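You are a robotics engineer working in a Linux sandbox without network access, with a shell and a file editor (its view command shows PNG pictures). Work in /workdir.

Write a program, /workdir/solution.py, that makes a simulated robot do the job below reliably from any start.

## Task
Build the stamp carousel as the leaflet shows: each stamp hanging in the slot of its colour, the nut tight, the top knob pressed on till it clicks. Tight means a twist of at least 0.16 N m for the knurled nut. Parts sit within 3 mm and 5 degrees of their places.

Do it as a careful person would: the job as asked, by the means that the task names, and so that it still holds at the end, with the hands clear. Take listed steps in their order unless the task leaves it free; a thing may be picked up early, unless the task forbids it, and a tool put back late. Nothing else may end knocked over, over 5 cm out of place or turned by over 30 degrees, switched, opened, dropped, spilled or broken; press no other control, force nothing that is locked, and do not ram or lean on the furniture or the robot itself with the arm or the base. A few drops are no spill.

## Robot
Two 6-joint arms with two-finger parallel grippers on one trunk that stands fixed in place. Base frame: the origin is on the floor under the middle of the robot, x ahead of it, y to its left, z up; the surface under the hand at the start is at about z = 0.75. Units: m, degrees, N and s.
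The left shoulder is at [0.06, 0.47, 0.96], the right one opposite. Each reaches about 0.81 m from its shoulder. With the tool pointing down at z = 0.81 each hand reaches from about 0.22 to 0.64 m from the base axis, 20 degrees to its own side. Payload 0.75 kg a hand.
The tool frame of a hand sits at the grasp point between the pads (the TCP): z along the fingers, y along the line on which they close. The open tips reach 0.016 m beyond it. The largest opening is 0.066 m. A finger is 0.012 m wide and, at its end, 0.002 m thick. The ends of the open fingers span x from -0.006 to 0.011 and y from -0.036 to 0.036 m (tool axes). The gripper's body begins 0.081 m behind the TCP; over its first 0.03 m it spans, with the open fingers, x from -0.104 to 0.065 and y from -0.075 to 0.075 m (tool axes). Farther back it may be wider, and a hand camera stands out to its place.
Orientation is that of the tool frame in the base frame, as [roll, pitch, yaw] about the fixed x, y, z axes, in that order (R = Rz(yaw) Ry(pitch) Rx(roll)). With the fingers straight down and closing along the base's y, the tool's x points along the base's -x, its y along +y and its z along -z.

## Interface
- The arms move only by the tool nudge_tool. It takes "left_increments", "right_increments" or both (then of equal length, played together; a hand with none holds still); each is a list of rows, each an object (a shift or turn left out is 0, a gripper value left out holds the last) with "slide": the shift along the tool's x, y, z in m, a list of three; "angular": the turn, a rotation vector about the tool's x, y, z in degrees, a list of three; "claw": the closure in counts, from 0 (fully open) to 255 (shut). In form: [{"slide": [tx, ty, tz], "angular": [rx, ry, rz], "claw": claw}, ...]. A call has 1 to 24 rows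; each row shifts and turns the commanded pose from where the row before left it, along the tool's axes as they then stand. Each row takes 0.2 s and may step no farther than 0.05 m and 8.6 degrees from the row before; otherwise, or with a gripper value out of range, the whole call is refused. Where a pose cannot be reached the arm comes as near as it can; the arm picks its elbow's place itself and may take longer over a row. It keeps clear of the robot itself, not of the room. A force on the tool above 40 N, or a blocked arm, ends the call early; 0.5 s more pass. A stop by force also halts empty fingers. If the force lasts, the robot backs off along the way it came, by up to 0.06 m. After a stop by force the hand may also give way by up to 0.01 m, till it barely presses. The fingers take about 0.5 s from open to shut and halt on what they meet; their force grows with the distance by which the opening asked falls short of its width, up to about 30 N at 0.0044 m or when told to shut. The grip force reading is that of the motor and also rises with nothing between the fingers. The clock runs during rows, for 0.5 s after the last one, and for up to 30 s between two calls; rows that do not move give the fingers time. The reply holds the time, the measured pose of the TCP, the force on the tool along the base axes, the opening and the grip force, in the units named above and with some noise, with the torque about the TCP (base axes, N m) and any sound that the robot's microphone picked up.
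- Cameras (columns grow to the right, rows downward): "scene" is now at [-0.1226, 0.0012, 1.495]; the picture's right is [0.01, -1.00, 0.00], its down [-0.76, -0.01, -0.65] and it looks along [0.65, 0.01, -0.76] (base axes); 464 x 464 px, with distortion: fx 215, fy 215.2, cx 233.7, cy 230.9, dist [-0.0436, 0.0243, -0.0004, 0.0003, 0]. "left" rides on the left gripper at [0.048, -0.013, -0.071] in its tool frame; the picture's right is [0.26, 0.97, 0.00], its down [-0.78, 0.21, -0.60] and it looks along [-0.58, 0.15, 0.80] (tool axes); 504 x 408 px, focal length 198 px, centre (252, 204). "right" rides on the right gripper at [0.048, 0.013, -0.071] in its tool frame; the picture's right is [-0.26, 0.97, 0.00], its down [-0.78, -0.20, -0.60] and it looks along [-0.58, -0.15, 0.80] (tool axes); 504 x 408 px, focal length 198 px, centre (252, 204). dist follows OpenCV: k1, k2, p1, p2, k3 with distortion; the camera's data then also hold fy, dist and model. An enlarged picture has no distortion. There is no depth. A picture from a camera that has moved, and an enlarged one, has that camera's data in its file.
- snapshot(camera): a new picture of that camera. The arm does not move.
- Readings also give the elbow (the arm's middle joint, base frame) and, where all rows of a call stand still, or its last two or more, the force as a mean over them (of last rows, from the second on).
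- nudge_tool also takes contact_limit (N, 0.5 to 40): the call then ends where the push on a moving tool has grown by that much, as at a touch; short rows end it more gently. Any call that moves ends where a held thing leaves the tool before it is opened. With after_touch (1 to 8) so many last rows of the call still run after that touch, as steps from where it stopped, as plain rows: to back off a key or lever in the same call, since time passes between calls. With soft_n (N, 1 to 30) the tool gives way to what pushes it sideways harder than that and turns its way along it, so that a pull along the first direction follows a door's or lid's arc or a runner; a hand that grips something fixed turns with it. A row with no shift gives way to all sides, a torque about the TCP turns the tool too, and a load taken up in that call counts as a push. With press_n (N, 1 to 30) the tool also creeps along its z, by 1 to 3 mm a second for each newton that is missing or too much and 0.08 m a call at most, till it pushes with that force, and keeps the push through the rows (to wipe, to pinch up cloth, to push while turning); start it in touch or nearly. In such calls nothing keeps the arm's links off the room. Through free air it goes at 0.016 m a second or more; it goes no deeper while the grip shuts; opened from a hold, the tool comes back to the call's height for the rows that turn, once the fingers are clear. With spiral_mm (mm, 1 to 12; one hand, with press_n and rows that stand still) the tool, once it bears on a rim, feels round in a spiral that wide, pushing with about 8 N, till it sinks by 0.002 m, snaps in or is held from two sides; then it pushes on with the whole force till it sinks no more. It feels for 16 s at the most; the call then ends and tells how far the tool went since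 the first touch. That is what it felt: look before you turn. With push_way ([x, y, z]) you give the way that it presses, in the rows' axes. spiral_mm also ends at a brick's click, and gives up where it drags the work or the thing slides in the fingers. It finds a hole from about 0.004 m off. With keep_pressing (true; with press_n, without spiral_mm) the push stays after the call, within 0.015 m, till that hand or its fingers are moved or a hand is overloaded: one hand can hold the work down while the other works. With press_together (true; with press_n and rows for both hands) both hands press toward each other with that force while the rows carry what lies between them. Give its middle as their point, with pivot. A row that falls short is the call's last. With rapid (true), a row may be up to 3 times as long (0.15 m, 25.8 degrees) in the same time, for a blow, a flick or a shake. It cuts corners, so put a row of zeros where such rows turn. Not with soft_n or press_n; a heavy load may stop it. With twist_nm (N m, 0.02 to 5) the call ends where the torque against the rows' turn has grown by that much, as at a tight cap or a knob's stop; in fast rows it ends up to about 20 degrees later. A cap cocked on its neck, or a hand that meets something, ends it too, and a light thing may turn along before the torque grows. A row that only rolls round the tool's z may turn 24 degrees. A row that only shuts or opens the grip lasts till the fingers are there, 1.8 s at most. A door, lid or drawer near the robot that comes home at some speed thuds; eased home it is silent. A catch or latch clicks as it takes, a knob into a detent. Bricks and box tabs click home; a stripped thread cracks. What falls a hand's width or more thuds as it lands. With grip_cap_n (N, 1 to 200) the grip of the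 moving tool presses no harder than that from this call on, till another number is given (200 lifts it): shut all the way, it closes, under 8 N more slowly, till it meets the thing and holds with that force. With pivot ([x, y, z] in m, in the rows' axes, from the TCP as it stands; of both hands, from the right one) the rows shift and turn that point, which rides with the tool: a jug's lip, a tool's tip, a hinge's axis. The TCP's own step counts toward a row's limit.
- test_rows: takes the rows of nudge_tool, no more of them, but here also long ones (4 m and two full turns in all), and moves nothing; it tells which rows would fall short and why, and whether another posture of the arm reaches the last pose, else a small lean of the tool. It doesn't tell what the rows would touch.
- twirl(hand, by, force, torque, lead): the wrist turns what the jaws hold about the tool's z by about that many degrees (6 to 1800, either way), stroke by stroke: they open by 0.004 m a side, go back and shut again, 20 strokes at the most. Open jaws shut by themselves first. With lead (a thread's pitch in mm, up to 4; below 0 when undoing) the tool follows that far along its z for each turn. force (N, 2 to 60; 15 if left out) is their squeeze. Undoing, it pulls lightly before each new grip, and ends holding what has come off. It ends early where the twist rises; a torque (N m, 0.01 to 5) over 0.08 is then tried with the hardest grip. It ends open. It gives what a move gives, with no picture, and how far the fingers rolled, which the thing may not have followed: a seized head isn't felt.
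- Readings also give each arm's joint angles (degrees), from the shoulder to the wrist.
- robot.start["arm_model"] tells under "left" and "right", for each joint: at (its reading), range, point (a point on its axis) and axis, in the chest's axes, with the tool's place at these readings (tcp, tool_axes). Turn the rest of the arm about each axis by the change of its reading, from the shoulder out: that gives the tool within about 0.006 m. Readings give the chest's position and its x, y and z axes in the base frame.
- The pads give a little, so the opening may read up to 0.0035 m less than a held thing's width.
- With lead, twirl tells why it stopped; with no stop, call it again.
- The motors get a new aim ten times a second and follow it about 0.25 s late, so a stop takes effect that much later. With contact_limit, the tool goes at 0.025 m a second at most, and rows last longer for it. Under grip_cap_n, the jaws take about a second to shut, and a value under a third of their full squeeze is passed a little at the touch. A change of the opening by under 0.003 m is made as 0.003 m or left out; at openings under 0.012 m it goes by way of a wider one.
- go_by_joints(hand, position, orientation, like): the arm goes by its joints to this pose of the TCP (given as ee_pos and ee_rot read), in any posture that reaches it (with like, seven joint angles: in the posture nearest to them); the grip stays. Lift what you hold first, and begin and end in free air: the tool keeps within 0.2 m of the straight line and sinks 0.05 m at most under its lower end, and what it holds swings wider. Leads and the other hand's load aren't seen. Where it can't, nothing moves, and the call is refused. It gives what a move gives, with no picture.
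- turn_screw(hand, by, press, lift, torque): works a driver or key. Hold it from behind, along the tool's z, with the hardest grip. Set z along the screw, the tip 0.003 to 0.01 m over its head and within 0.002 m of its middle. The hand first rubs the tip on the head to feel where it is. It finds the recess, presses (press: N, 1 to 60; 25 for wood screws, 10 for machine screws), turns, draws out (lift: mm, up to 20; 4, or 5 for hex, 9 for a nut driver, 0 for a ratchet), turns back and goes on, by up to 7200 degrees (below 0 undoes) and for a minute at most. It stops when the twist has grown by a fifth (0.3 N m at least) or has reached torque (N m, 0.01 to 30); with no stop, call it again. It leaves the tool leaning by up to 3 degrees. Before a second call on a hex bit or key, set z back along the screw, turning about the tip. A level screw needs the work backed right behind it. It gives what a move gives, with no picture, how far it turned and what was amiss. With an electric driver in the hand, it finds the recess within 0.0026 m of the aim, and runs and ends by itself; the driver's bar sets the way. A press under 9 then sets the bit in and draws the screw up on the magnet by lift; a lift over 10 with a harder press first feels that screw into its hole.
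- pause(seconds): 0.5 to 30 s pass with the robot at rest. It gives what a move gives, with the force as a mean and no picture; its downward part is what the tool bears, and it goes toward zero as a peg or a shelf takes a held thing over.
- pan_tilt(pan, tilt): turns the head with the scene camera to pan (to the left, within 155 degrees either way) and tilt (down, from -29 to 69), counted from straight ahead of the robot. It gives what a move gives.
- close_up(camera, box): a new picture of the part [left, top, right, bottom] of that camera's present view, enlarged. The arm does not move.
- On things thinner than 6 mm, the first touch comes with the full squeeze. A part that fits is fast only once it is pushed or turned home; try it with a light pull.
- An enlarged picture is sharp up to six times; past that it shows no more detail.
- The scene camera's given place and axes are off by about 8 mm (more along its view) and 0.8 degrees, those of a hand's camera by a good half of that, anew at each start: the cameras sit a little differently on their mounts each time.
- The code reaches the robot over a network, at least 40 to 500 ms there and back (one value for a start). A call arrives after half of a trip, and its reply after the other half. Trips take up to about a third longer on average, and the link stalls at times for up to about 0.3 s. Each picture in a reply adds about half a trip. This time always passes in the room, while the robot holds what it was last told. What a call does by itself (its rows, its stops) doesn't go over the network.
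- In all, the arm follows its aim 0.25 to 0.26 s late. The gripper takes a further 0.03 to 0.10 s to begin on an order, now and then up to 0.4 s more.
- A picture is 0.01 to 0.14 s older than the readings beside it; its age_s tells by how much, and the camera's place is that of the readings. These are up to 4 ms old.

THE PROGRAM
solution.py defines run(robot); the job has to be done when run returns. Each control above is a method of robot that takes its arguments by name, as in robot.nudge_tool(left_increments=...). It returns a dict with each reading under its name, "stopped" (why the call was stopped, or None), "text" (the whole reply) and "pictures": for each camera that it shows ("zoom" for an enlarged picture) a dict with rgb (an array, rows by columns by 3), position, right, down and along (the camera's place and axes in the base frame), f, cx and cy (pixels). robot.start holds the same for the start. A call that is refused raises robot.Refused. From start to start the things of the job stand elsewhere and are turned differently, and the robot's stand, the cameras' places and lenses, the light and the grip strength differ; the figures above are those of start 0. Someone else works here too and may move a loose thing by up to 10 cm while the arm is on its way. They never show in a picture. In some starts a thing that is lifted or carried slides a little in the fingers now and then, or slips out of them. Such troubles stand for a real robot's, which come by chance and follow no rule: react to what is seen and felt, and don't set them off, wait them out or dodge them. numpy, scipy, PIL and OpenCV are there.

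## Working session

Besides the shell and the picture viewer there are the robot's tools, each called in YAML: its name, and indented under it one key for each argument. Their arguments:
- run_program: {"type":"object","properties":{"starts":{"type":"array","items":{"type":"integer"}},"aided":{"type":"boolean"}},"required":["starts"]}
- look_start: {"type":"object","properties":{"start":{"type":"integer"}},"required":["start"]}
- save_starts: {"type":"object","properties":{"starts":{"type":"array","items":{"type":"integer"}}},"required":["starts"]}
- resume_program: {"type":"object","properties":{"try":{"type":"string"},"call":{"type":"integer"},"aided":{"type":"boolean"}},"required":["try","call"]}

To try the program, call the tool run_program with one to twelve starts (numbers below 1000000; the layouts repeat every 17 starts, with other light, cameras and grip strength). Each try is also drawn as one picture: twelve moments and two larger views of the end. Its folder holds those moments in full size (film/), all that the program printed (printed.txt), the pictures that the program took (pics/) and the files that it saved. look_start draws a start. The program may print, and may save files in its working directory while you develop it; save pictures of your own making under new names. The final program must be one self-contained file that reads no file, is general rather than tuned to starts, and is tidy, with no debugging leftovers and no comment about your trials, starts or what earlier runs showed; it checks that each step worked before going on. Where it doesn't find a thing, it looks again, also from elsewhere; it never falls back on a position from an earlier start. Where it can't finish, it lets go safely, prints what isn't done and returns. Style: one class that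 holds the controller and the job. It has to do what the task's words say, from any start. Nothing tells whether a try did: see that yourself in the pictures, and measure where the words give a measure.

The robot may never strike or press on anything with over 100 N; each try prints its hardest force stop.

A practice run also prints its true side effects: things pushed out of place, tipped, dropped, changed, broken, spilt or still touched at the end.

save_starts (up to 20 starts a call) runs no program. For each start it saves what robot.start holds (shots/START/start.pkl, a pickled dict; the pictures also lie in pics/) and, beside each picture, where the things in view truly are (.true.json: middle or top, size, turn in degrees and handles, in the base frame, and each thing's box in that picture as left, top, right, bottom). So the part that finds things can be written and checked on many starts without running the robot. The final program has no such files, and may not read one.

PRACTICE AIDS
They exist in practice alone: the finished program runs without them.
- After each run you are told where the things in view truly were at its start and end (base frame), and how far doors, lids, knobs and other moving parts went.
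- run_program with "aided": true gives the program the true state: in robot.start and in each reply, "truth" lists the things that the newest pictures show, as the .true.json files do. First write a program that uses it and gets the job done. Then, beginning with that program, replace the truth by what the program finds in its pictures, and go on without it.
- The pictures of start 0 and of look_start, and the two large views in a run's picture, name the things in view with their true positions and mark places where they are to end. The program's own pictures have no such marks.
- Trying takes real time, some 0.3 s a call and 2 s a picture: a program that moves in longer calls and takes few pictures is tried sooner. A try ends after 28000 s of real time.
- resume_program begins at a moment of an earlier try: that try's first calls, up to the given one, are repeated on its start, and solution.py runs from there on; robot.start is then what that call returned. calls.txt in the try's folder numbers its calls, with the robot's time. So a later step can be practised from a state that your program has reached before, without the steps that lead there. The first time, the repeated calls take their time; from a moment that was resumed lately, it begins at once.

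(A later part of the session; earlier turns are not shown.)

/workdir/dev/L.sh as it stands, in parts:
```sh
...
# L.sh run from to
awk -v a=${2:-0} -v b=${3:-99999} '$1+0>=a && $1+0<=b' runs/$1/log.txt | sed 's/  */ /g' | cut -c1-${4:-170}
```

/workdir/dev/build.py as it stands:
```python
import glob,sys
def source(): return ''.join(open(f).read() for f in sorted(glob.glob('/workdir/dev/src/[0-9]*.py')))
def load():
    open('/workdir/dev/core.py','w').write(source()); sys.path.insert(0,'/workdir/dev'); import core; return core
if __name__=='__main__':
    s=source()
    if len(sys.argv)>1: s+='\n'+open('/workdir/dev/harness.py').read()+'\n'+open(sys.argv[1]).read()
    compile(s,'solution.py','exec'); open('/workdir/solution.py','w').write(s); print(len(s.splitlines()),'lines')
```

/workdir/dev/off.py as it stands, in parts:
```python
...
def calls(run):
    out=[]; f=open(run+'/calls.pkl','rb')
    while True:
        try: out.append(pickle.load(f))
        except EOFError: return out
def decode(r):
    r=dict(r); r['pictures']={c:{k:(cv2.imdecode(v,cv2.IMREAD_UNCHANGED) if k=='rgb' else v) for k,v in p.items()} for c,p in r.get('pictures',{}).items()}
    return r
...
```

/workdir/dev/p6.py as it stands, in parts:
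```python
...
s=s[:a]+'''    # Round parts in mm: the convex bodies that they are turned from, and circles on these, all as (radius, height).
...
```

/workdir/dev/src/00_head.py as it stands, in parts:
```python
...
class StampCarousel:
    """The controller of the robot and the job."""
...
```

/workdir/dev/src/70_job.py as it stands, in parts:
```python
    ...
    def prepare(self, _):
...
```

run_program:
  starts: [0,1,2,3,4,5,6,7,8,9,10,11]
  aided: true

```text
start 0: the program ran to its end; ended at 368 s after 139 calls; force stops 0; side effects: none; picture: runs/033_start0/film.png
truly, at the start (base frame, m): carousel foot middle [0.494, -0.01, 0.839], turned -68.0 degrees; short sleeve middle [0.375, -0.424, 0.773], turned 49.0 degrees; large slotted disc middle [0.472, 0.395, 0.764], turned -88.0 degrees; knob stamp middle [0.428, -0.317, 0.781], turned -70.0 degrees; knob stamp middle [0.381, -0.13, 0.781], turned -174.0 degrees; knob stamp middle [0.513, -0.257, 0.781], turned -16.0 degrees; knob stamp middle [0.458, -0.412, 0.781], turned 74.0 degrees; knob stamp middle [0.397, -0.264, 0.781], turned -150.0 degrees; knob stamp middle [0.525, -0.138, 0.781], turned 23.0 degrees; long sleeve middle [0.469, -0.362, 0.78], turned 140.0 degrees; small slotted disc middle [0.454, 0.24, 0.764], turned -2.0 degrees; knob stamp middle [0.334, -0.207, 0.776], turned -102.0 degrees; knob stamp middle [0.513, -0.201, 0.781], turned -53.0 degrees; knob stamp middle [0.455, -0.145, 0.781], turned -16.0 degrees; knob stamp middle [0.579, -0.322, 0.776], turned 66.0 degrees; knob stamp middle [0.482, -0.306, 0.781], turned 147.0 degrees
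truly, at the end (base frame, m): carousel foot middle [0.494, -0.01, 0.839], turned -68.0 degrees; short sleeve middle [0.355, -0.47, 0.758], turned 90.0 degrees; large slotted disc middle [0.472, 0.395, 0.764], turned -88.0 degrees; knob stamp middle [0.428, -0.318, 0.781], turned -70.0 degrees; knob stamp middle [0.381, -0.131, 0.781], turned -169.0 degrees; knob stamp middle [0.513, -0.258, 0.781], turned -16.0 degrees; knob stamp middle [0.458, -0.412, 0.781], turned 73.0 degrees; knob stamp middle [0.397, -0.265, 0.781], turned -150.0 degrees; knob stamp middle [0.525, -0.138, 0.781], turned 23.0 degrees; long sleeve middle [0.469, -0.361, 0.78], turned 140.0 degrees; small slotted disc middle [0.454, 0.24, 0.764], turned -2.0 degrees; knob stamp middle [0.334, -0.207, 0.776], turned -102.0 degrees; knob stamp middle [0.513, -0.201, 0.781], turned -52.0 degrees; knob stamp middle [0.455, -0.144, 0.781], turned -16.0 degrees; knob stamp middle [0.579, -0.322, 0.776], turned 66.0 degrees; knob stamp middle [0.482, -0.307, 0.781], turned 147.0 degrees
CRASH pots[index] + UP * 0.03, tilt) if tilt >= 0 else tilt
           ~~~~~~~~~~~~~^^^^^^^^^^^^^^^^^^^^^^^^^^^^^^^^^^^^^^^^^^^^^^^^^
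  File "solution.py", line 1226, in tilt_for
    return tilt
           ^^^^
UnboundLocalError: cannot access local variable 'tilt' where it is not associated with a value

start 1: the program ran to its end; ended at 1141 s after 519 calls; force stops 0; side effects: none; picture: runs/033_start1/film.png
truly, at the start (base frame, m): carousel foot middle [0.471, 0.059, 0.839], turned -178.0 degrees; short sleeve middle [0.39, -0.346, 0.773], turned 14.0 degrees; large slotted disc middle [0.469, 0.43, 0.764], turned 24.0 degrees; knob stamp middle [0.459, -0.221, 0.781], turned 89.0 degrees; knob stamp middle [0.391, -0.094, 0.781], turned 165.0 degrees; knob stamp middle [0.528, -0.203, 0.781], turned -17.0 degrees; knob stamp middle [0.383, -0.304, 0.781], turned 165.0 degrees; knob stamp middle [0.411, -0.257, 0.781], turned 57.0 degrees; knob stamp middle [0.47, -0.151, 0.781], turned 131.0 degrees; long sleeve middle [0.479, -0.401, 0.775], turned -141.0 degrees; small slotted disc middle [0.474, 0.259, 0.764], turned -85.0 degrees; knob stamp middle [0.412, -0.201, 0.781], turned -91.0 degrees; knob stamp middle [0.529, -0.147, 0.781], turned -54.0 degrees; knob stamp middle [0.472, -0.09, 0.781], turned -17.0 degrees; knob stamp middle [0.512, -0.266, 0.781], turned 166.0 degrees; knob stamp middle [0.349, -0.188, 0.776], turned -136.0 degrees
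truly, at the end (base frame, m): carousel foot middle [0.472, 0.059, 0.839], turned -178.0 degrees; large slotted disc middle [0.472, 0.059, 0.814], turned -98.0 degrees; knob stamp middle [0.465, 0.001, 0.802], turned 106.0 degrees; knob stamp middle [0.519, 0.023, 0.802], turned -136.0 degrees; knob stamp middle [0.527, 0.081, 0.802], turned 121.0 degrees; knob stamp middle [0.481, 0.118, 0.802], turned 4.0 degrees; knob stamp middle [0.425, 0.096, 0.802], turned -41.0 degrees; knob stamp middle [0.416, 0.036, 0.802], turned 148.0 degrees; long sleeve middle [0.479, -0.401, 0.775], turned -141.0 degrees; small slotted disc middle [0.474, 0.259, 0.764], turned -85.0 degrees; knob stamp middle [0.413, -0.2, 0.781], turned -91.0 degrees; knob stamp middle [0.53, -0.146, 0.781], turned -54.0 degrees; knob stamp middle [0.473, -0.089, 0.781], turned -17.0 degrees; knob stamp middle [0.514, -0.266, 0.781], turned 166.0 degrees; knob stamp middle [0.349, -0.188, 0.776], turned -136.0 degrees; knob stamp middle [0.414, -0.144, 0.781], turned 94.0 degrees
Not done: thread the long sleeve; thread the small disc; fill the small disc; thread the washer; tighten the nut; press on the knob

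start 2: the program ran to its end; ended at 798 s after 395 calls; force stops 0; side effects: none; picture: runs/033_start2/film.png
truly, at the start (base frame, m): carousel foot middle [0.48, 0.023, 0.839], turned -78.0 degrees; short sleeve middle [0.328, -0.097, 0.768], turned 55.0 degrees; large slotted disc middle [0.401, 0.374, 0.764], turned -90.0 degrees; knob stamp middle [0.472, -0.343, 0.781], turned 39.0 degrees; knob stamp middle [0.352, -0.166, 0.781], turned -20.0 degrees; knob stamp middle [0.411, -0.339, 0.781], turned 80.0 degrees; knob stamp middle [0.427, -0.107, 0.776], turned 78.0 degrees; knob stamp middle [0.359, -0.326, 0.781], turned 56.0 degrees; knob stamp middle [0.426, -0.217, 0.781], turned 145.0 degrees; long sleeve middle [0.386, -0.384, 0.78], turned -3.0 degrees; small slotted disc middle [0.401, 0.207, 0.764], turned -90.0 degrees; knob stamp middle [0.361, -0.27, 0.781], turned -92.0 degrees; knob stamp middle [0.497, -0.241, 0.781], turned -72.0 degrees; knob stamp middle [0.423, -0.16, 0.781], turned -18.0 degrees; knob stamp middle [0.489, -0.439, 0.781], turned -165.0 degrees; knob stamp middle [0.419, -0.272, 0.781], turned 56.0 degrees
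truly, at the end (base frame, m): carousel foot middle [0.479, 0.022, 0.839], turned -78.0 degrees; large slotted disc middle [0.478, 0.022, 0.814], turned -40.0 degrees; knob stamp middle [0.525, -0.016, 0.802], turned -165.0 degrees; knob stamp middle [0.535, 0.043, 0.802], turned 166.0 degrees; knob stamp middle [0.489, 0.081, 0.802], turned -8.0 degrees; knob stamp middle [0.432, 0.061, 0.802], turned 26.0 degrees; knob stamp middle [0.423, 0.001, 0.802], turned 83.0 degrees; knob stamp middle [0.468, -0.037, 0.802], turned 156.0 degrees; long sleeve middle [0.396, -0.315, 0.763], turned -65.0 degrees; small slotted disc middle [0.401, 0.207, 0.764], turned -90.0 degrees; knob stamp middle [0.361, -0.27, 0.781], turned -92.0 degrees; knob stamp middle [0.497, -0.241, 0.781], turned -72.0 degrees; knob stamp middle [0.423, -0.16, 0.781], turned -18.0 degrees; knob stamp middle [0.489, -0.439, 0.781], turned -165.0 degrees; knob stamp middle [0.419, -0.272, 0.781], turned 56.0 degrees; knob stamp middle [0.363, -0.214, 0.781], turned 93.0 degrees
CRASH pots[index] + UP * 0.03, tilt) if tilt >= 0 else tilt
           ~~~~~~~~~~~~~^^^^^^^^^^^^^^^^^^^^^^^^^^^^^^^^^^^^^^^^^^^^^^^^^
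  File "solution.py", line 1226, in tilt_for
    return tilt
           ^^^^
UnboundLocalError: cannot access local variable 'tilt' where it is not associated with a value

start 3: the program ran to its end; ended at 2838 s after 1403 calls; force stops 0; side effects: none; picture: runs/033_start3/film.png
truly, at the start (base frame, m): carousel foot middle [0.545, 0.128, 0.839], turned 178.0 degrees; short sleeve middle [0.43, -0.272, 0.773], turned -77.0 degrees; large slotted disc middle [0.429, 0.49, 0.764], turned -87.0 degrees; knob stamp middle [0.463, -0.182, 0.781], turned -90.0 degrees; knob stamp middle [0.404, -0.015, 0.781], turned -53.0 degrees; knob stamp middle [0.539, -0.124, 0.781], turned -156.0 degrees; knob stamp middle [0.463, -0.07, 0.781], turned 21.0 degrees; knob stamp middle [0.417, -0.193, 0.781], turned -112.0 degrees; knob stamp middle [0.52, -0.014, 0.781], turned 95.0 degrees; long sleeve middle [0.515, -0.177, 0.78], turned -130.0 degrees; small slotted disc middle [0.438, 0.324, 0.764], turned -87.0 degrees; knob stamp middle [0.405, -0.127, 0.781], turned -90.0 degrees; knob stamp middle [0.521, -0.07, 0.781], turned -53.0 degrees; knob stamp middle [0.536, -0.243, 0.781], turned -6.0 degrees; knob stamp middle [0.459, -0.133, 0.781], turned -169.0 degrees; knob stamp middle [0.386, -0.257, 0.781], turned -98.0 degrees
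truly, at the end (base frame, m): carousel foot middle [0.513, 0.138, 0.839], turned 146.0 degrees; large slotted disc middle [0.514, 0.137, 0.814], turned -96.0 degrees; knob stamp middle [0.508, 0.077, 0.802], turned 99.0 degrees; knob stamp middle [0.52, 0.198, 0.802], turned 10.0 degrees; knob stamp middle [0.465, 0.173, 0.802], turned -122.0 degrees; knob stamp middle [0.458, 0.112, 0.802], turned -161.0 degrees; small slotted disc middle [0.513, 0.137, 0.884], turned 141.0 degrees; knob stamp middle [0.478, 0.165, 0.872], turned -99.0 degrees; knob stamp middle [0.471, 0.121, 0.872], turned -8.0 degrees; knob stamp middle [0.505, 0.093, 0.872], turned 113.0 degrees; knob stamp middle [0.548, 0.108, 0.872], turned -4.0 degrees; knob stamp middle [0.555, 0.153, 0.872], turned 135.0 degrees; knob stamp middle [0.519, 0.181, 0.872], turned 88.0 degrees; thrust collar middle [0.513, 0.137, 0.898], turned 68.0 degrees; knurled nut middle [0.513, 0.138, 0.911], turned -61.0 degrees; top knob middle [0.513, 0.138, 0.932], turned -154.0 degrees
The carousel is built.

start 4: the simulator could not run this start; take another

start 5: the program ran to its end; ended at 1111 s after 517 calls; force stops 0; side effects: none; picture: runs/033_start5/film.png
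truly, at the start (base frame, m): carousel foot middle [0.479, 0.04, 0.839], turned 94.0 degrees; short sleeve middle [0.445, -0.401, 0.768], turned 49.0 degrees; large slotted disc middle [0.426, 0.413, 0.764], turned -99.0 degrees; knob stamp middle [0.405, -0.263, 0.781], turned -90.0 degrees; knob stamp middle [0.347, -0.095, 0.781], turned -53.0 degrees; knob stamp middle [0.463, -0.207, 0.781], turned -16.0 degrees; knob stamp middle [0.405, -0.151, 0.781], turned 21.0 degrees; knob stamp middle [0.347, -0.263, 0.781], turned 58.0 degrees; knob stamp middle [0.487, -0.149, 0.781], turned -95.0 degrees; long sleeve middle [0.519, -0.283, 0.775], turned 165.0 degrees; small slotted disc middle [0.398, 0.248, 0.764], turned -99.0 degrees; knob stamp middle [0.422, -0.323, 0.781], turned -114.0 degrees; knob stamp middle [0.475, -0.338, 0.781], turned -43.0 degrees; knob stamp middle [0.425, -0.1, 0.781], turned -30.0 degrees; knob stamp middle [0.463, -0.263, 0.781], turned 21.0 degrees; knob stamp middle [0.338, -0.199, 0.781], turned -98.0 degrees
truly, at the end (base frame, m): carousel foot middle [0.479, 0.04, 0.839], turned 94.0 degrees; large slotted disc middle [0.479, 0.041, 0.814], turned -39.0 degrees; knob stamp middle [0.526, 0.003, 0.802], turned 54.0 degrees; knob stamp middle [0.536, 0.062, 0.802], turned 129.0 degrees; knob stamp middle [0.489, 0.1, 0.802], turned -118.0 degrees; knob stamp middle [0.432, 0.078, 0.802], turned -40.0 degrees; knob stamp middle [0.423, 0.019, 0.802], turned 76.0 degrees; knob stamp middle [0.469, -0.019, 0.802], turned -84.0 degrees; long sleeve middle [0.519, -0.283, 0.775], turned 165.0 degrees; small slotted disc middle [0.398, 0.248, 0.764], turned -99.0 degrees; knob stamp middle [0.423, -0.323, 0.781], turned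 -114.0 degrees; knob stamp middle [0.475, -0.338, 0.781], turned -43.0 degrees; knob stamp middle [0.425, -0.1, 0.781], turned -30.0 degrees; knob stamp middle [0.463, -0.263, 0.781], turned 21.0 degrees; knob stamp middle [0.338, -0.199, 0.781], turned -98.0 degrees; knob stamp middle [0.347, -0.151, 0.781], turned 95.0 degrees
Not done: thread the long sleeve; thread the small disc; fill the small disc; thread the washer; tighten the nut; press on the knob

start 6: the program ran to its end; ended at 1251 s after 592 calls; force stops 0; side effects: none; picture: runs/033_start6/film.png
truly, at the start (base frame, m): carousel foot middle [0.506, 0.06, 0.839], turned -98.0 degrees; short sleeve middle [0.459, -0.311, 0.773], turned 177.0 degrees; large slotted disc middle [0.492, 0.411, 0.764], turned -101.0 degrees; knob stamp middle [0.532, -0.378, 0.781], turned -79.0 degrees; knob stamp middle [0.393, -0.104, 0.781], turned -52.0 degrees; knob stamp middle [0.456, -0.213, 0.781], turned -120.0 degrees; knob stamp middle [0.452, -0.159, 0.781], turned 22.0 degrees; knob stamp middle [0.389, -0.252, 0.781], turned -104.0 degrees; knob stamp middle [0.509, -0.103, 0.781], turned 96.0 degrees; long sleeve middle [0.476, -0.366, 0.78], turned -131.0 degrees; small slotted disc middle [0.421, 0.248, 0.764], turned -161.0 degrees; knob stamp middle [0.342, -0.052, 0.776], turned -174.0 degrees; knob stamp middle [0.51, -0.159, 0.781], turned -52.0 degrees; knob stamp middle [0.413, -0.325, 0.781], turned 105.0 degrees; knob stamp middle [0.511, -0.271, 0.781], turned 22.0 degrees; knob stamp middle [0.567, -0.055, 0.776], turned -71.0 degrees
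truly, at the end (base frame, m): carousel foot middle [0.507, 0.06, 0.839], turned -98.0 degrees; large slotted disc middle [0.507, 0.061, 0.814], turned -161.0 degrees; knob stamp middle [0.448, 0.042, 0.802], turned -32.0 degrees; knob stamp middle [0.496, 0.003, 0.802], turned -53.0 degrees; knob stamp middle [0.551, 0.021, 0.802], turned -46.0 degrees; knob stamp middle [0.563, 0.08, 0.802], turned 148.0 degrees; knob stamp middle [0.519, 0.119, 0.802], turned 87.0 degrees; knob stamp middle [0.509, -0.103, 0.781], turned 96.0 degrees; long sleeve middle [0.476, -0.366, 0.78], turned -132.0 degrees; small slotted disc middle [0.421, 0.248, 0.764], turned -161.0 degrees; knob stamp middle [0.342, -0.052, 0.776], turned -174.0 degrees; knob stamp middle [0.51, -0.159, 0.781], turned -52.0 degrees; knob stamp middle [0.413, -0.325, 0.781], turned 105.0 degrees; knob stamp middle [0.511, -0.271, 0.781], turned 22.0 degrees; knob stamp middle [0.567, -0.055, 0.776], turned -71.0 degrees; knob stamp middle [0.394, -0.16, 0.781], turned 96.0 degrees
Not done: fill the large disc; thread the long sleeve; thread the small disc; fill the small disc; thread the washer; tighten the nut; press on the knob

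start 7: the program ran to its end; ended at 1617 s after 708 calls; force stops 0; side effects: none; picture: runs/033_start7/film.png
truly, at the start (base frame, m): carousel foot middle [0.453, 0.202, 0.839], turned 115.0 degrees; short sleeve middle [0.523, -0.141, 0.768], turned -109.0 degrees; large slotted disc middle [0.45, 0.543, 0.764], turned -93.0 degrees; knob stamp middle [0.487, -0.22, 0.781], turned -105.0 degrees; knob stamp middle [0.347, 0.055, 0.781], turned -53.0 degrees; knob stamp middle [0.463, -0.057, 0.781], turned -16.0 degrees; knob stamp middle [0.405, -0.001, 0.781], turned 21.0 degrees; knob stamp middle [0.321, -0.107, 0.781], turned -11.0 degrees; knob stamp middle [0.463, 0.055, 0.781], turned 95.0 degrees; long sleeve middle [0.32, -0.205, 0.78], turned -110.0 degrees; small slotted disc middle [0.441, 0.376, 0.764], turned -93.0 degrees; knob stamp middle [0.282, 0.001, 0.776], turned -56.0 degrees; knob stamp middle [0.463, -0.001, 0.781], turned -53.0 degrees; knob stamp middle [0.405, 0.055, 0.781], turned -16.0 degrees; knob stamp middle [0.463, -0.113, 0.781], turned 21.0 degrees; knob stamp middle [0.405, -0.057, 0.781], turned 58.0 degrees
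truly, at the end (base frame, m): carousel foot middle [0.452, 0.202, 0.839], turned 115.0 degrees; large slotted disc middle [0.453, 0.202, 0.814], turned -64.0 degrees; knob stamp middle [0.48, 0.149, 0.802], turned 117.0 degrees; knob stamp middle [0.426, 0.257, 0.802], turned 47.0 degrees; knob stamp middle [0.393, 0.205, 0.802], turned 18.0 degrees; knob stamp middle [0.42, 0.152, 0.802], turned -130.0 degrees; small slotted disc middle [0.452, 0.201, 0.884], turned 174.0 degrees; knob stamp middle [0.408, 0.205, 0.872], turned -26.0 degrees; knob stamp middle [0.426, 0.165, 0.872], turned 10.0 degrees; knob stamp middle [0.471, 0.16, 0.872], turned 114.0 degrees; knob stamp middle [0.497, 0.196, 0.872], turned -126.0 degrees; knob stamp middle [0.48, 0.238, 0.872], turned -40.0 degrees; knob stamp middle [0.433, 0.243, 0.872], turned -155.0 degrees; thrust collar middle [0.452, 0.202, 0.898], turned -163.0 degrees; knurled nut middle [0.375, -0.21, 0.762], turned -90.0 degrees; top knob middle [0.449, -0.313, 0.763], turned -147.0 degrees
Not done: tighten the nut; press on the knob

start 8: the program ran to its end; ended at 377 s after 158 calls; force stops 1, the hardest at 40 N; side effects: none; picture: runs/033_start8/film.png
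truly, at the start (base frame, m): carousel foot middle [0.461, 0.156, 0.839], turned -88.0 degrees; short sleeve middle [0.291, -0.043, 0.768], turned -158.0 degrees; large slotted disc middle [0.395, 0.504, 0.764], turned -77.0 degrees; knob stamp middle [0.523, 0.048, 0.776], turned -180.0 degrees; knob stamp middle [0.347, 0.005, 0.781], turned -53.0 degrees; knob stamp middle [0.409, -0.106, 0.781], turned 129.0 degrees; knob stamp middle [0.403, 0.059, 0.776], turned 180.0 degrees; knob stamp middle [0.347, -0.163, 0.781], turned 58.0 degrees; knob stamp middle [0.463, 0.005, 0.781], turned 95.0 degrees; long sleeve middle [0.478, -0.303, 0.775], turned -113.0 degrees; small slotted disc middle [0.433, 0.341, 0.764], turned -77.0 degrees; knob stamp middle [0.393, -0.053, 0.781], turned -167.0 degrees; knob stamp middle [0.482, -0.262, 0.781], turned -81.0 degrees; knob stamp middle [0.405, 0.005, 0.781], turned -16.0 degrees; knob stamp middle [0.479, -0.168, 0.781], turned -127.0 degrees; knob stamp middle [0.414, -0.17, 0.781], turned 66.0 degrees
truly, at the end (base frame, m): carousel foot middle [0.461, 0.156, 0.839], turned -88.0 degrees; short sleeve middle [0.37, -0.22, 0.763], turned 130.0 degrees; large slotted disc middle [0.395, 0.504, 0.764], turned -77.0 degrees; knob stamp middle [0.523, 0.048, 0.776], turned -180.0 degrees; knob stamp middle [0.346, 0.007, 0.781], turned -54.0 degrees; knob stamp middle [0.407, -0.104, 0.781], turned 129.0 degrees; knob stamp middle [0.403, 0.059, 0.776], turned 180.0 degrees; knob stamp middle [0.344, -0.161, 0.781], turned 58.0 degrees; knob stamp middle [0.463, 0.006, 0.781], turned 94.0 degrees; long sleeve middle [0.478, -0.303, 0.775], turned -113.0 degrees; small slotted disc middle [0.433, 0.341, 0.764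], turned -77.0 degrees; knob stamp middle [0.391, -0.051, 0.781], turned -168.0 degrees; knob stamp middle [0.48, -0.262, 0.781], turned -83.0 degrees; knob stamp middle [0.404, 0.007, 0.781], turned -17.0 degrees; knob stamp middle [0.478, -0.168, 0.781], turned -128.0 degrees; knob stamp middle [0.411, -0.168, 0.781], turned 67.0 degrees
CRASH pots[index] + UP * 0.03, tilt) if tilt >= 0 else tilt
           ~~~~~~~~~~~~~^^^^^^^^^^^^^^^^^^^^^^^^^^^^^^^^^^^^^^^^^^^^^^^^^
  File "solution.py", line 1226, in tilt_for
    return tilt
           ^^^^
UnboundLocalError: cannot access local variable 'tilt' where it is not associated with a value

start 9: the program ran to its end; ended at 481 s after 164 calls; force stops 0; side effects: none; picture: runs/033_start9/film.png
truly, at the start (base frame, m): carousel foot middle [0.504, 0.086, 0.839], turned -106.0 degrees; short sleeve middle [0.545, -0.313, 0.773], turned -34.0 degrees; large slotted disc middle [0.444, 0.447, 0.764], turned -163.0 degrees; knob stamp middle [0.455, -0.213, 0.781], turned -90.0 degrees; knob stamp middle [0.52, -0.043, 0.781], turned 22.0 degrees; knob stamp middle [0.513, -0.157, 0.781], turned -16.0 degrees; knob stamp middle [0.537, -0.267, 0.781], turned -44.0 degrees; knob stamp middle [0.397, -0.213, 0.781], turned 58.0 degrees; knob stamp middle [0.331, -0.165, 0.776], turned 157.0 degrees; long sleeve middle [0.464, -0.26, 0.78], turned -151.0 degrees; small slotted disc middle [0.43, 0.278, 0.764], turned -89.0 degrees; knob stamp middle [0.397, -0.157, 0.781], turned -90.0 degrees; knob stamp middle [0.513, -0.101, 0.781], turned -53.0 degrees; knob stamp middle [0.447, -0.029, 0.781], turned 82.0 degrees; knob stamp middle [0.513, -0.213, 0.781], turned 21.0 degrees; knob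 stamp middle [0.453, -0.096, 0.781], turned 0.0 degrees
truly, at the end (base frame, m): carousel foot middle [0.504, 0.086, 0.839], turned -106.0 degrees; short sleeve middle [0.378, -0.386, 0.758], turned -70.0 degrees; large slotted disc middle [0.444, 0.447, 0.764], turned -163.0 degrees; knob stamp middle [0.455, -0.213, 0.781], turned -90.0 degrees; knob stamp middle [0.52, -0.043, 0.781], turned 22.0 degrees; knob stamp middle [0.513, -0.157, 0.781], turned -16.0 degrees; knob stamp middle [0.537, -0.267, 0.781], turned -44.0 degrees; knob stamp middle [0.397, -0.213, 0.781], turned 58.0 degrees; knob stamp middle [0.331, -0.165, 0.776], turned 157.0 degrees; long sleeve middle [0.464, -0.26, 0.78], turned -151.0 degrees; small slotted disc middle [0.43, 0.278, 0.764], turned -89.0 degrees; knob stamp middle [0.397, -0.157, 0.781], turned -90.0 degrees; knob stamp middle [0.513, -0.101, 0.781], turned -53.0 degrees; knob stamp middle [0.447, -0.029, 0.781], turned 82.0 degrees; knob stamp middle [0.513, -0.213, 0.781], turned 21.0 degrees; knob stamp middle [0.453, -0.096, 0.781], turned 0.0 degrees
CRASH pots[index] + UP * 0.03, tilt) if tilt >= 0 else tilt
           ~~~~~~~~~~~~~^^^^^^^^^^^^^^^^^^^^^^^^^^^^^^^^^^^^^^^^^^^^^^^^^
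  File "solution.py", line 1226, in tilt_for
    return tilt
           ^^^^
UnboundLocalError: cannot access local variable 'tilt' where it is not associated with a value

start 10: the simulator could not run this start; take another

start 11: the program ran to its end; ended at 1161 s after 574 calls; force stops 0; side effects: none; picture: runs/033_start11/film.png
truly, at the start (base frame, m): carousel foot middle [0.392, 0.121, 0.839], turned 160.0 degrees; short sleeve middle [0.238, -0.343, 0.768], turned -75.0 degrees; large slotted disc middle [0.426, 0.514, 0.764], turned 8.0 degrees; knob stamp middle [0.355, -0.213, 0.781], turned -90.0 degrees; knob stamp middle [0.273, -0.299, 0.781], turned -17.0 degrees; knob stamp middle [0.425, -0.157, 0.781], turned 78.0 degrees; knob stamp middle [0.355, -0.101, 0.781], turned 21.0 degrees; knob stamp middle [0.306, -0.237, 0.781], turned -41.0 degrees; knob stamp middle [0.413, -0.045, 0.781], turned 95.0 degrees; long sleeve middle [0.472, -0.212, 0.775], turned -109.0 degrees; small slotted disc middle [0.398, 0.344, 0.764], turned -91.0 degrees; knob stamp middle [0.297, -0.157, 0.781], turned -90.0 degrees; knob stamp middle [0.413, -0.101, 0.781], turned -53.0 degrees; knob stamp middle [0.355, -0.045, 0.781], turned -16.0 degrees; knob stamp middle [0.413, -0.213, 0.781], turned 21.0 degrees; knob stamp middle [0.282, 0.008, 0.776], turned -167.0 degrees
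truly, at the end (base frame, m): carousel foot middle [0.392, 0.121, 0.839], turned 160.0 degrees; large slotted disc middle [0.392, 0.121, 0.814], turned 32.0 degrees; knob stamp middle [0.443, 0.154, 0.802], turned 117.0 degrees; knob stamp middle [0.388, 0.181, 0.802], turned -114.0 degrees; knob stamp middle [0.339, 0.148, 0.802], turned 60.0 degrees; knob stamp middle [0.341, 0.09, 0.802], turned 31.0 degrees; knob stamp middle [0.393, 0.06, 0.802], turned -27.0 degrees; knob stamp middle [0.446, 0.093, 0.802], turned -125.0 degrees; long sleeve middle [0.317, -0.25, 0.763], turned 131.0 degrees; small slotted disc middle [0.398, 0.344, 0.764], turned -91.0 degrees; knob stamp middle [0.3, -0.16, 0.781], turned -90.0 degrees; knob stamp middle [0.416, -0.105, 0.781], turned -53.0 degrees; knob stamp middle [0.359, -0.048, 0.781], turned -16.0 degrees; knob stamp middle [0.416, -0.217, 0.781], turned 21.0 degrees; knob stamp middle [0.282, 0.008, 0.776], turned -167.0 degrees; knob stamp middle [0.282, -0.11, 0.781], turned -53.0 degrees
CRASH pots[index] + UP * 0.03, tilt) if tilt >= 0 else tilt
           ~~~~~~~~~~~~~^^^^^^^^^^^^^^^^^^^^^^^^^^^^^^^^^^^^^^^^^^^^^^^^^
  File "solution.py", line 1226, in tilt_for
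    return tilt
           ^^^^
UnboundLocalError: cannot access local variable 'tilt' where it is not associated with a value
```

```bash
cd /workdir; for s in 0 1 2 3 4 5 6 7 8 9 10 11; do echo "== $s"; grep -E "TROUBLE|CAL|TEXT|REFUSED" runs/033_start$s/log.txt | sed 's/  */ /g' | cut -c1-190 | head -22; done
```

```text
== 0
78 CAL left 197 197 med 0.16 p90 0.33 [ 0.5 0.2 -0.1 -0.7 -0.8 1.6]
78 CAL right 156 156 med 0.12 p90 0.25 [ 0.7 0.4 0.1 -3.1 0.1 0.4]
78 CAL scene 30 30 med 0.14 p90 0.30 
== 1
78 CAL left 180 179 med 0.16 p90 0.35 [ 1.2 0.3 -0.8 -3.2 1. -2.5]
78 CAL right 174 174 med 0.11 p90 0.23 [-0.8 0.3 -0.1 2.4 0.4 1.3]
78 CAL scene 32 32 med 0.14 p90 0.35 
442 TROUBLE the fingers do not get hold of the long sleeve | thread:1588 bring:1568 ready:1455 stand_up:1444 grasp:1320
454 TROUBLE the fingers do not get hold of the long sleeve | thread:1588 bring:1568 ready:1455 stand_up:1444 grasp:1320
466 TROUBLE the fingers do not get hold of the long sleeve | thread:1588 bring:1568 ready:1455 stand_up:1444 grasp:1320
478 TROUBLE the fingers do not get hold of the long sleeve | thread:1588 bring:1568 ready:1455 stand_up:1444 grasp:1320
490 TROUBLE the fingers do not get hold of the long sleeve | thread:1588 bring:1568 ready:1455 stand_up:1444 grasp:1320
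502 TROUBLE the fingers do not get hold of the long sleeve | thread:1588 bring:1568 ready:1455 stand_up:1444 grasp:1320
514 TROUBLE the fingers do not get hold of the long sleeve | thread:1588 bring:1568 ready:1455 stand_up:1444 grasp:1320
== 2
78 CAL left 172 172 med 0.17 p90 0.32 [-0.4 -0.6 0.6 2.7 0. 1. ]
78 CAL right 165 165 med 0.14 p90 0.25 [-0.8 -0.8 0.8 0.9 1.9 -2.3]
78 CAL scene 30 30 med 0.15 p90 0.29 
308 TROUBLE the purple is not where it was | hang:1769 slide_in:1733 fetch:1479 pick:1927 pick:1279 lose:1267
== 3
78 CAL left 193 193 med 0.15 p90 0.36 [ 0. -0.5 0.3 -0.8 2.3 2.4]
78 CAL right 178 178 med 0.11 p90 0.24 [-0.2 -0. 0.6 1.5 0. -0.3]
78 CAL scene 32 32 med 0.10 p90 0.28 
296 TROUBLE the fingers do not get hold of the yellow | hang:1769 slide_in:1733 fetch:1478 shift_aside:1471 pick:1927 pick:1290 grasp:1320
310 TROUBLE the yellow is not where it was | hang:1769 slide_in:1733 fetch:1478 shift_aside:1471 pick:1927 pick:1279 lose:1267
600 TROUBLE the small disc is not in its place | hang:1769 slide_in:1740 measure_disc:1683
895 TROUBLE the fingers do not get hold of the washer | thread:1588 bring:1571 fetch:1478 shift_aside:1471 pick:1927 pick:1290 grasp:1320
957 TROUBLE the post is not where it was | tighten:1609 thread:1588 bring:1570 find_tip:1526
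1353 TROUBLE the post is not where it was | press_on:1646 bring:1570 find_tip:1526
1360 TROUBLE the post is not where it was | press_on:1646 bring:1570 find_tip:1526
1394 TEXT nudge_tool ['heard: snap']
== 4
== 5
77 CAL left 187 187 med 0.16 p90 0.31 [ 1. -0.3 0.3 -2.2 -1.3 5.4]
77 CAL right 184 183 med 0.12 p90 0.25 [ 0. 0.1 0.2 0.1 -0.6 1. ]
77 CAL scene 29 29 med 0.09 p90 0.21 
280 TROUBLE the green is not where it was | hang:1769 slide_in:1733 fetch:1479 pick:1927 pick:1279 lose:1267
428 TROUBLE the fingers do not get hold of the long sleeve | thread:1588 bring:1568 ready:1455 stand_up:1444 grasp:1320
441 TROUBLE the fingers do not get hold of the long sleeve | thread:1588 bring:1568 ready:1455 stand_up:1444 grasp:1320
454 TROUBLE the fingers do not get hold of the long sleeve | thread:1588 bring:1568 ready:1455 stand_up:1444 grasp:1320
473 TROUBLE the fingers do not get hold of the long sleeve | thread:1588 bring:1568 ready:1455 stand_up:1444 grasp:1320
486 TROUBLE the fingers do not get hold of the long sleeve | thread:1588 bring:1568 ready:1455 stand_up:1444 grasp:1320
499 TROUBLE the fingers do not get hold of the long sleeve | thread:1588 bring:1568 ready:1455 stand_up:1444 grasp:1320
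512 TROUBLE the fingers do not get hold of the long sleeve | thread:1588 bring:1568 ready:1455 stand_up:1444 grasp:1320
== 6
78 CAL left 185 184 med 0.16 p90 0.38 [ 0.1 -0.3 0.3 -0.7 -0.4 -0.2]
78 CAL right 145 144 med 0.14 p90 0.33 [ 0.6 0.7 -0.6 -1.6 0.3 -0.3]
78 CAL scene 37 37 med 0.13 p90 0.25 
586 TROUBLE the stamps do not stay in the large disc | fill:1837
== 7
79 CAL left 191 191 med 0.15 p90 0.32 [ 0.9 -1.2 0.8 -0.6 -0.4 -2.3]
79 CAL right 162 162 med 0.14 p90 0.31 [-1.5 0.3 0.1 2.9 3.7 0.2]
79 CAL scene 32 32 med 0.10 p90 0.21 
663 TROUBLE the post is not where it was | tighten:1609 thread:1588 bring:1570 find_tip:1526
670 TROUBLE the post is not where it was | tighten:1609 thread:1588 bring:1570 find_tip:1526
677 TROUBLE the post is not where it was | tighten:1609 thread:1588 bring:1570 find_tip:1526
684 TROUBLE the post is not where it was | tighten:1609 thread:1588 bring:1570 find_tip:1526
691 TROUBLE the post is not where it was | tighten:1609 thread:1588 bring:1570 find_tip:1526
698 TROUBLE the post is not where it was | tighten:1609 thread:1588 bring:1570 find_tip:1526
705 TROUBLE the post is not where it was | tighten:1609 thread:1588 bring:1570 find_tip:1526
== 8
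78 CAL left 181 181 med 0.16 p90 0.29 [-0. -0.4 0.1 1. -1.1 -0.4]
78 CAL right 160 160 med 0.13 p90 0.31 [-0.4 0. 0.5 -0.2 -0.1 1.9]
78 CAL scene 32 32 med 0.10 p90 0.28 
119 TEXT nudge_tool ['stops so far: 1, the hardest at 40 N', 'stopped in row 1 (right hand): the force on the tool passed its limit at 40 N (the readings are from after the stop); the comman
120 TEXT go_by_joints ['stops so far: 1, the hardest at 40 N']
121 TEXT nudge_tool ['stops so far: 1, the hardest at 40 N']
122 TEXT nudge_tool ['stops so far: 1, the hardest at 40 N']
122 TROUBLE the fingers do not get hold of the short sleeve | thread:1588 bring:1568 ready:1455 stand_up:1444 grasp:1320
123 TEXT nudge_tool ['stops so far: 1, the hardest at 40 N']
124 TEXT nudge_tool ['stops so far: 1, the hardest at 40 N']
125 TEXT nudge_tool ['stops so far: 1, the hardest at 40 N']
126 TEXT nudge_tool ['stops so far: 1, the hardest at 40 N']
129 TEXT nudge_tool ['stops so far: 1, the hardest at 40 N']
130 TEXT nudge_tool ['stops so far: 1, the hardest at 40 N']
131 TEXT nudge_tool ['stops so far: 1, the hardest at 40 N']
133 TEXT nudge_tool ['stops so far: 1, the hardest at 40 N']
134 TEXT nudge_tool ['stops so far: 1, the hardest at 40 N']
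135 TEXT nudge_tool ['stops so far: 1, the hardest at 40 N']
136 TEXT nudge_tool ['stops so far: 1, the hardest at 40 N']
137 TEXT nudge_tool ['stops so far: 1, the hardest at 40 N']
138 TEXT nudge_tool ['stops so far: 1, the hardest at 40 N']
139 TEXT nudge_tool ['stops so far: 1, the hardest at 40 N']
== 9
78 CAL left 179 179 med 0.15 p90 0.29 [-1. -0.1 -0.1 0.4 0.2 -4.3]
78 CAL right 201 201 med 0.16 p90 0.37 [ 1.1 0.5 0. -0.8 -3.1 -2.2]
78 CAL scene 35 35 med 0.11 p90 0.31 
== 10
80 CAL left 171 171 med 0.18 p90 0.33 [ 1. 1.1 -1.3 -1.5 -0.9 -1.8]
80 CAL right 183 183 med 0.12 p90 0.25 [-1.3 0. -0.4 2.1 -0.3 -0.1]
80 CAL scene 31 31 med 0.12 p90 0.25 
== 11
79 CAL left 170 170 med 0.12 p90 0.30 [ 0.5 -0.4 0. 0.5 -1.2 -2.3]
79 CAL right 167 166 med 0.11 p90 0.26 [-0.3 0. 0.2 -0.7 0.8 3.3]
79 CAL scene 32 32 med 0.10 p90 0.25 grep: runs/033_start4/log.txt: No such file or directory
```

```bash
cd /workdir; for s in 0 1 2 3 5 6 7 8 9 10 11; do echo $s $(stat -c %y runs/033_start$s/solution.py runs/033_start$s/state_01*.pkl runs/033_start$s/log.txt runs/033_start$s/film.png 2>/dev/null | cut -c12-19) $(tail -1 runs/033_start$s/log.txt | cut -c1-60); done; ls runs/033_start4 runs/033_start10; grep -h "inspect" runs/033_start*/log.txt | grep -E "sleeve|washer" | sed 's/  */ /g' | cut -c1-130 | head -40
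```

```text
0 20:07:23 20:31:01 20:32:04 20:32:04 00:00:00 138 SAVE end t=367 cpu=137
1 20:06:09 20:29:12 20:31:36 20:33:01 20:49:35 00:00:00 518 SAVE end t=1140 cpu=141
2 20:06:10 20:28:44 20:29:55 20:31:20 20:41:41 00:00:00 394 SAVE end t=797 cpu=145
3 20:06:46 20:29:45 20:31:52 20:33:00 22:00:36 00:00:00 1402 SAVE end t=2837 cpu=183
5 20:06:09 20:29:07 20:31:21 20:32:38 20:48:45 00:00:00 516 SAVE end t=1110 cpu=146
6 20:07:25 20:30:43 20:32:47 20:33:51 20:53:49 00:00:00 591 SAVE end t=1249 cpu=140
7 20:07:28 20:30:48 20:32:51 20:33:58 21:01:38 00:00:00 707 SAVE end t=1615 cpu=152
8 20:06:41 20:29:34 20:31:55 20:31:55 00:00:00 157 SAVE end t=376 cpu=130
9 20:06:10 20:30:26 20:33:30 20:33:30 00:00:00 163 SAVE end t=479 cpu=145
10 20:06:43 20:09:35 80 CAL scene 31 31 med 0.12 p90 0.25
11 20:07:27 20:30:24 20:32:28 20:33:33 20:51:51 00:00:00 573 SAVE end t=1160 cpu=150
runs/033_start10:
calls.pkl
log.txt
pics
printed.txt
solution.py

runs/033_start4:
calls.pkl
pics
printed.txt
solution.py
83 inspect long sleeve [ 367.6 -422.6 775. ] NONE
88 inspect long sleeve [ 469. -366.1 779.9] q0.85 m0.79 [ 468.8 -365.8 779.6] 804.6 axis [ 0.1 0. -100. ]
93 inspect short sleeve [ 374. -428.2 773. ] q0.78 m0.71 [ 374.3 -428. 772.2] 790.1 axis [ 0.1 0.2 -100. ]
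98 inspect washer [ 531.2 -414.7 759.3] q0.94 m0.90 [ 531. -414.1 758.4] 754.1 axis [ -0. -0. 100.]
136 inspect short sleeve [ 356. -472. 761.5] q0.70 m0.68 [ 354.3 -472.8 757.1] 756.9 axis [100. -0.1 0.4]
83 inspect long sleeve [ 478.7 -397.9 775.2] q0.96 m0.75 [ 479.4 -399.2 775.1] 800.0 axis [ 0.5 -0.1 -100. ]
88 inspect short sleeve [ 390.1 -343. 773. ] q0.80 m0.78 [ 390. -344.2 773.2] 755.1 axis [ -0. 0. 100.]
93 inspect washer [ 436.8 -303.9 759.3] q0.92 m0.89 [ 437. -304.7 759.2] 754.8 axis [ 0. 0. 100.]
85 inspect long sleeve [ 469.1 -216.4 774.9] q0.89 m0.68 [ 469.7 -216.4 774.6] 799.5 axis [ -0.1 0.3 -100. ]
90 inspect short sleeve [ 231.5 -342.4 773. ] q0.89 m0.88 [ 234.4 -345.5 767.5] 749.5 axis [ 0. -0. 100.]
95 inspect washer [ 427.9 -360.5 754.3] q0.99 m0.98 [ 429.2 -361. 753.5] 749.2 axis [ -0. -0. 100.]
547 inspect long sleeve [ 337.2 -224.7 762. ] q0.67 m0.61 [ 338.9 -226.2 763.1] 763.2 axis [69.3 72.1 -0.6]
570 inspect long sleeve [ 314.6 -251.6 762.7] q0.67 m0.65 [ 314. -252.5 763. ] 763.1 axis [76.3 64.6 -0.7]
83 inspect long sleeve [ 375. -387.1 780. ] q0.86 m0.77 [ 374.7 -387.2 781. ] 806.0 axis [ 1.1 -0. -100. ]
88 inspect short sleeve [319.9 -99.9 768.1] q0.97 m0.93 [ 319.7 -100. 768.2] 750.2 axis [ -0. -0. 100.]
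93 inspect washer [ 323.6 -394.4 759.2] q0.93 m0.83 [ 323.7 -394.9 759.8] 755.5 axis [ 0. -0. 100.]
392 inspect long sleeve [ 387.3 -316.7 771.8] q0.71 m0.59 [ 385.7 -318.2 763.3] 763.2 axis [91.2 41.1 -0. ]
84 inspect long sleeve [ 510.5 -173.7 779.9] q0.78 m0.75 [ 510.7 -173.7 779.9] 754.9 axis [ -0. -0. 100.]
89 inspect short sleeve [ 425.4 -268.6 773. ] q0.84 m0.81 [ 425.7 -269.1 773.1] 755.1 axis [ -0. 0. 100.]
94 inspect washer [ 337.4 -175.4 759.3] q0.99 m0.97 [ 340.6 -177.2 753.8] 749.4 axis [ 0. -0. 100.]
82 inspect long sleeve [ 520.2 -283. 775. ] q0.88 m0.67 [ 520.7 -283.1 774.5] 799.4 axis [ 0. 0. -100.]
87 inspect short sleeve [ 446.4 -401.6 768. ] q0.96 m0.86 [ 446.4 -401.6 768.1] 750.1 axis [ -0. 0. 100.]
92 inspect washer [ 284.7 -215.3 759.3] q0.99 m0.90 [ 287.6 -217.3 753.3] 749.0 axis [ -0. -0. 100.]
83 inspect long sleeve [ 477.7 -366.6 780. ] q0.86 m0.82 [ 478.1 -366.5 779.1] 804.1 axis [ 0.2 0.1 -100. ]
88 inspect short sleeve [ 461. -311.7 773. ] q0.82 m0.79 [ 461.1 -311.6 772.9] 754.8 axis [ -0. -0. 100.]
93 inspect washer [ 377.1 -376.6 759.3] q0.95 m0.94 [ 377.6 -376.8 758.6] 754.2 axis [ 0. -0. 100.]
85 inspect long sleeve [ 312.8 -205.8 775. ] q0.72 m0.62 [ 309.6 -205.9 781.2] 756.2 axis [ -0. -0. 100.]
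90 inspect short sleeve [ 513.1 -143.7 768. ] q0.94 m0.85 [ 513.4 -143.7 768.3] 750.3 axis [ -0. 0. 100.]
95 inspect washer [325.8 -55.7 759.3] q0.87 m0.75 [325.6 -56.5 759.7] 755.4 axis [ 0. 0. 100.]
83 inspect long sleeve [ 477.2 -305.5 774.9] q0.95 m0.92 [ 477.3 -305.9 774.3] 749.2 axis [ 0. -0. 100.]
88 inspect short sleeve [291.9 -44.3 768.2] q0.93 m0.67 [292.1 -44.1 768.7] 786.7 axis [ -0.6 0.3 -100. ]
93 inspect washer [ 337.6 -107.7 759.3] q0.92 m0.87 [ 337.7 -107.7 759.7] 755.3 axis [ 0. -0. 100.]
155 inspect short sleeve [ 370.1 -220.6 769.6] q0.73 m0.69 [ 369.6 -221.7 762.7] 762.8 axis [76.9 63.9 -0.3]
84 inspect long sleeve [ 473.6 -253.1 779.9] q0.72 m0.67 [ 474.2 -253.8 779. ] 803.9 axis [ 0.1 -0.1 -100. ]
89 inspect short sleeve [ 555.1 -304.8 773. ] q0.76 m0.71 [ 556. -305.7 772.1] 790.0 axis [ 0. -0.1 -100. ]
94 inspect washer [ 506.2 -347.3 754.3] q0.99 m0.96 [ 506.8 -348.7 752.9] 748.6 axis [ -0. -0. 100.]
128 inspect short sleeve [ 390.4 -371.7 765.7] NONE
146 inspect short sleeve [ 486.4 -258.3 773. ] NONE
151 inspect short sleeve [ 436.4 -222.4 767.9] NONE
156 inspect short sleeve [ 482.4 -334.8 768. ] NONE
```

```bash
cd /workdir; cat runs/033_start4/printed.txt runs/033_start10/printed.txt; ls -la runs/033_start4 runs/033_start10 | head -20; ls runs/033_start4/pics | tail -2; ls runs/033_start10/pics | tail -2; free -m; nproc; cat /sys/fs/cgroup/memory.max /sys/fs/cgroup/memory.events /sys/fs/cgroup/cpu.max 2>/dev/null; df -h /workdir | tail -1; du -sh runs; env | grep -i thread
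```

```text
runs/033_start10:
total 15588
drwxr-xr-x  4 agent agent     4096 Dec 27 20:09 .
drwxr-xr-x 68 agent agent     4096 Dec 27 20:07 ..
drwxr-xr-x  2 agent agent     4096 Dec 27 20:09 .link
-rw-r--r--  1 agent agent 15826204 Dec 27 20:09 calls.pkl
-rw-r--r--  1 agent agent      179 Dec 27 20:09 log.txt
drwxr-xr-x  2 agent agent     4096 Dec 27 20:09 pics
-rw-r--r--  1 agent agent        0 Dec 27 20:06 printed.txt
-rw-r--r--  1 agent agent   114562 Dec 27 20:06 solution.py

runs/033_start4:
total 15396
drwxr-xr-x  4 agent agent     4096 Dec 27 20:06 .
drwxr-xr-x 68 agent agent     4096 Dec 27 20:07 ..
drwxr-xr-x  2 agent agent     4096 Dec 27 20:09 .link
-rw-r--r--  1 agent agent 15631964 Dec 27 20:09 calls.pkl
drwxr-xr-x  2 agent agent     4096 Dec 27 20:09 pics
-rw-r--r--  1 agent agent        0 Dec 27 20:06 printed.txt
-rw-r--r--  1 agent agent   114562 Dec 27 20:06 solution.py
093_zoom.json
093_zoom.png
092_zoom.json
092_zoom.png
               total        used        free      shared  buff/cache   available
Mem:            3984         336        3682          13         179        3648
Swap:              0           0           0
2
/dev/vda        252G  4.2G   77G   6% /
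2.4G	runs
```

```bash
cd /workdir/dev; cat > prof.py <<'E'
import sys,os,resource,cProfile,pstats
from off import *
run=sys.argv[1]; L=calls(run)
class Done(Exception): pass
class Fake:
    Refused=Done
    def __init__(s): s.start=decode(L[0][2]); s.i=0
    def __getattr__(s,name):
        def f(**kw):
            s.i+=1; n,k,r=L[s.i]
            if n!=name: raise KeyboardInterrupt(f'{s.i} {n} {name}')
            return decode(r)
        return f
J=StampCarousel(Fake()); p=cProfile.Profile(); p.enable()
try: J.prepare(0)
except KeyboardInterrupt as e: print('diverged',e)
p.disable(); print('rss MB',resource.getrusage(0).ru_maxrss/1e3,'cpu',time.process_time())
pstats.Stats(p).sort_stats('cumtime').print_stats(22)
E
OMP_NUM_THREADS=1 python3 prof.py ../runs/033_start3 2>&1 | cut -c1-130 | grep -v "^$"
```

```text
rss MB 526.364 cpu 46.664062892
         20770619 function calls (20722452 primitive calls) in 46.112 seconds
   Ordered by: cumulative time
   List reduced from 379 to 22 due to restriction <22>
   ncalls  tottime  percall  cumtime  percall filename:lineno(function)
        1    0.000    0.000   46.112   46.112 /workdir/dev/core.py:1839(prepare)
        1    0.000    0.000   31.415   31.415 /workdir/dev/core.py:1196(find_small_parts)
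     2462    0.878    0.000   27.675    0.011 /workdir/dev/core.py:722(fit)
    14421    2.152    0.000   23.940    0.002 /workdir/dev/core.py:691(edges)
32307/25955    0.007    0.000   21.249    0.001 {built-in method builtins.next}
        5    0.002    0.000   21.243    4.249 /workdir/dev/core.py:1147(inspect)
        5    0.002    0.000   20.590    4.118 /workdir/dev/core.py:1128(recognise)
44584/31171    0.017    0.000   20.374    0.001 {built-in method builtins.max}
       15    0.000    0.000   20.364    1.358 /workdir/dev/core.py:1130(best_of)
      804    0.006    0.000   17.410    0.022 /workdir/dev/core.py:1131(<genexpr>)
        1    0.004    0.004   14.694   14.694 /workdir/dev/core.py:977(calibrate)
    19488    1.156    0.000   12.346    0.001 /workdir/dev/core.py:668(visible)
    11559    2.314    0.000   11.571    0.001 /workdir/dev/core.py:749(evidence)
        5    0.002    0.000   10.172    2.034 /workdir/dev/core.py:1087(candidates)
    27465    0.378    0.000    9.210    0.000 /workdir/dev/core.py:684(contour)
      169    0.027    0.000    9.040    0.053 /workdir/dev/core.py:870(sight_marks)
       14    0.279    0.020    8.676    0.620 /workdir/dev/core.py:790(sweep)
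    27465    0.579    0.000    8.240    0.000 /workdir/dev/core.py:641(outline)
311092/282702    0.348    0.000    7.676    0.000 {built-in method builtins.sum}
    43709    2.757    0.000    5.233    0.000 /workdir/dev/core.py:649(in_sight)
    28459    2.098    0.000    4.947    0.000 /workdir/dev/core.py:625(body_outline)
     3743    0.014    0.000    4.706    0.001 /workdir/dev/core.py:746(match)
```

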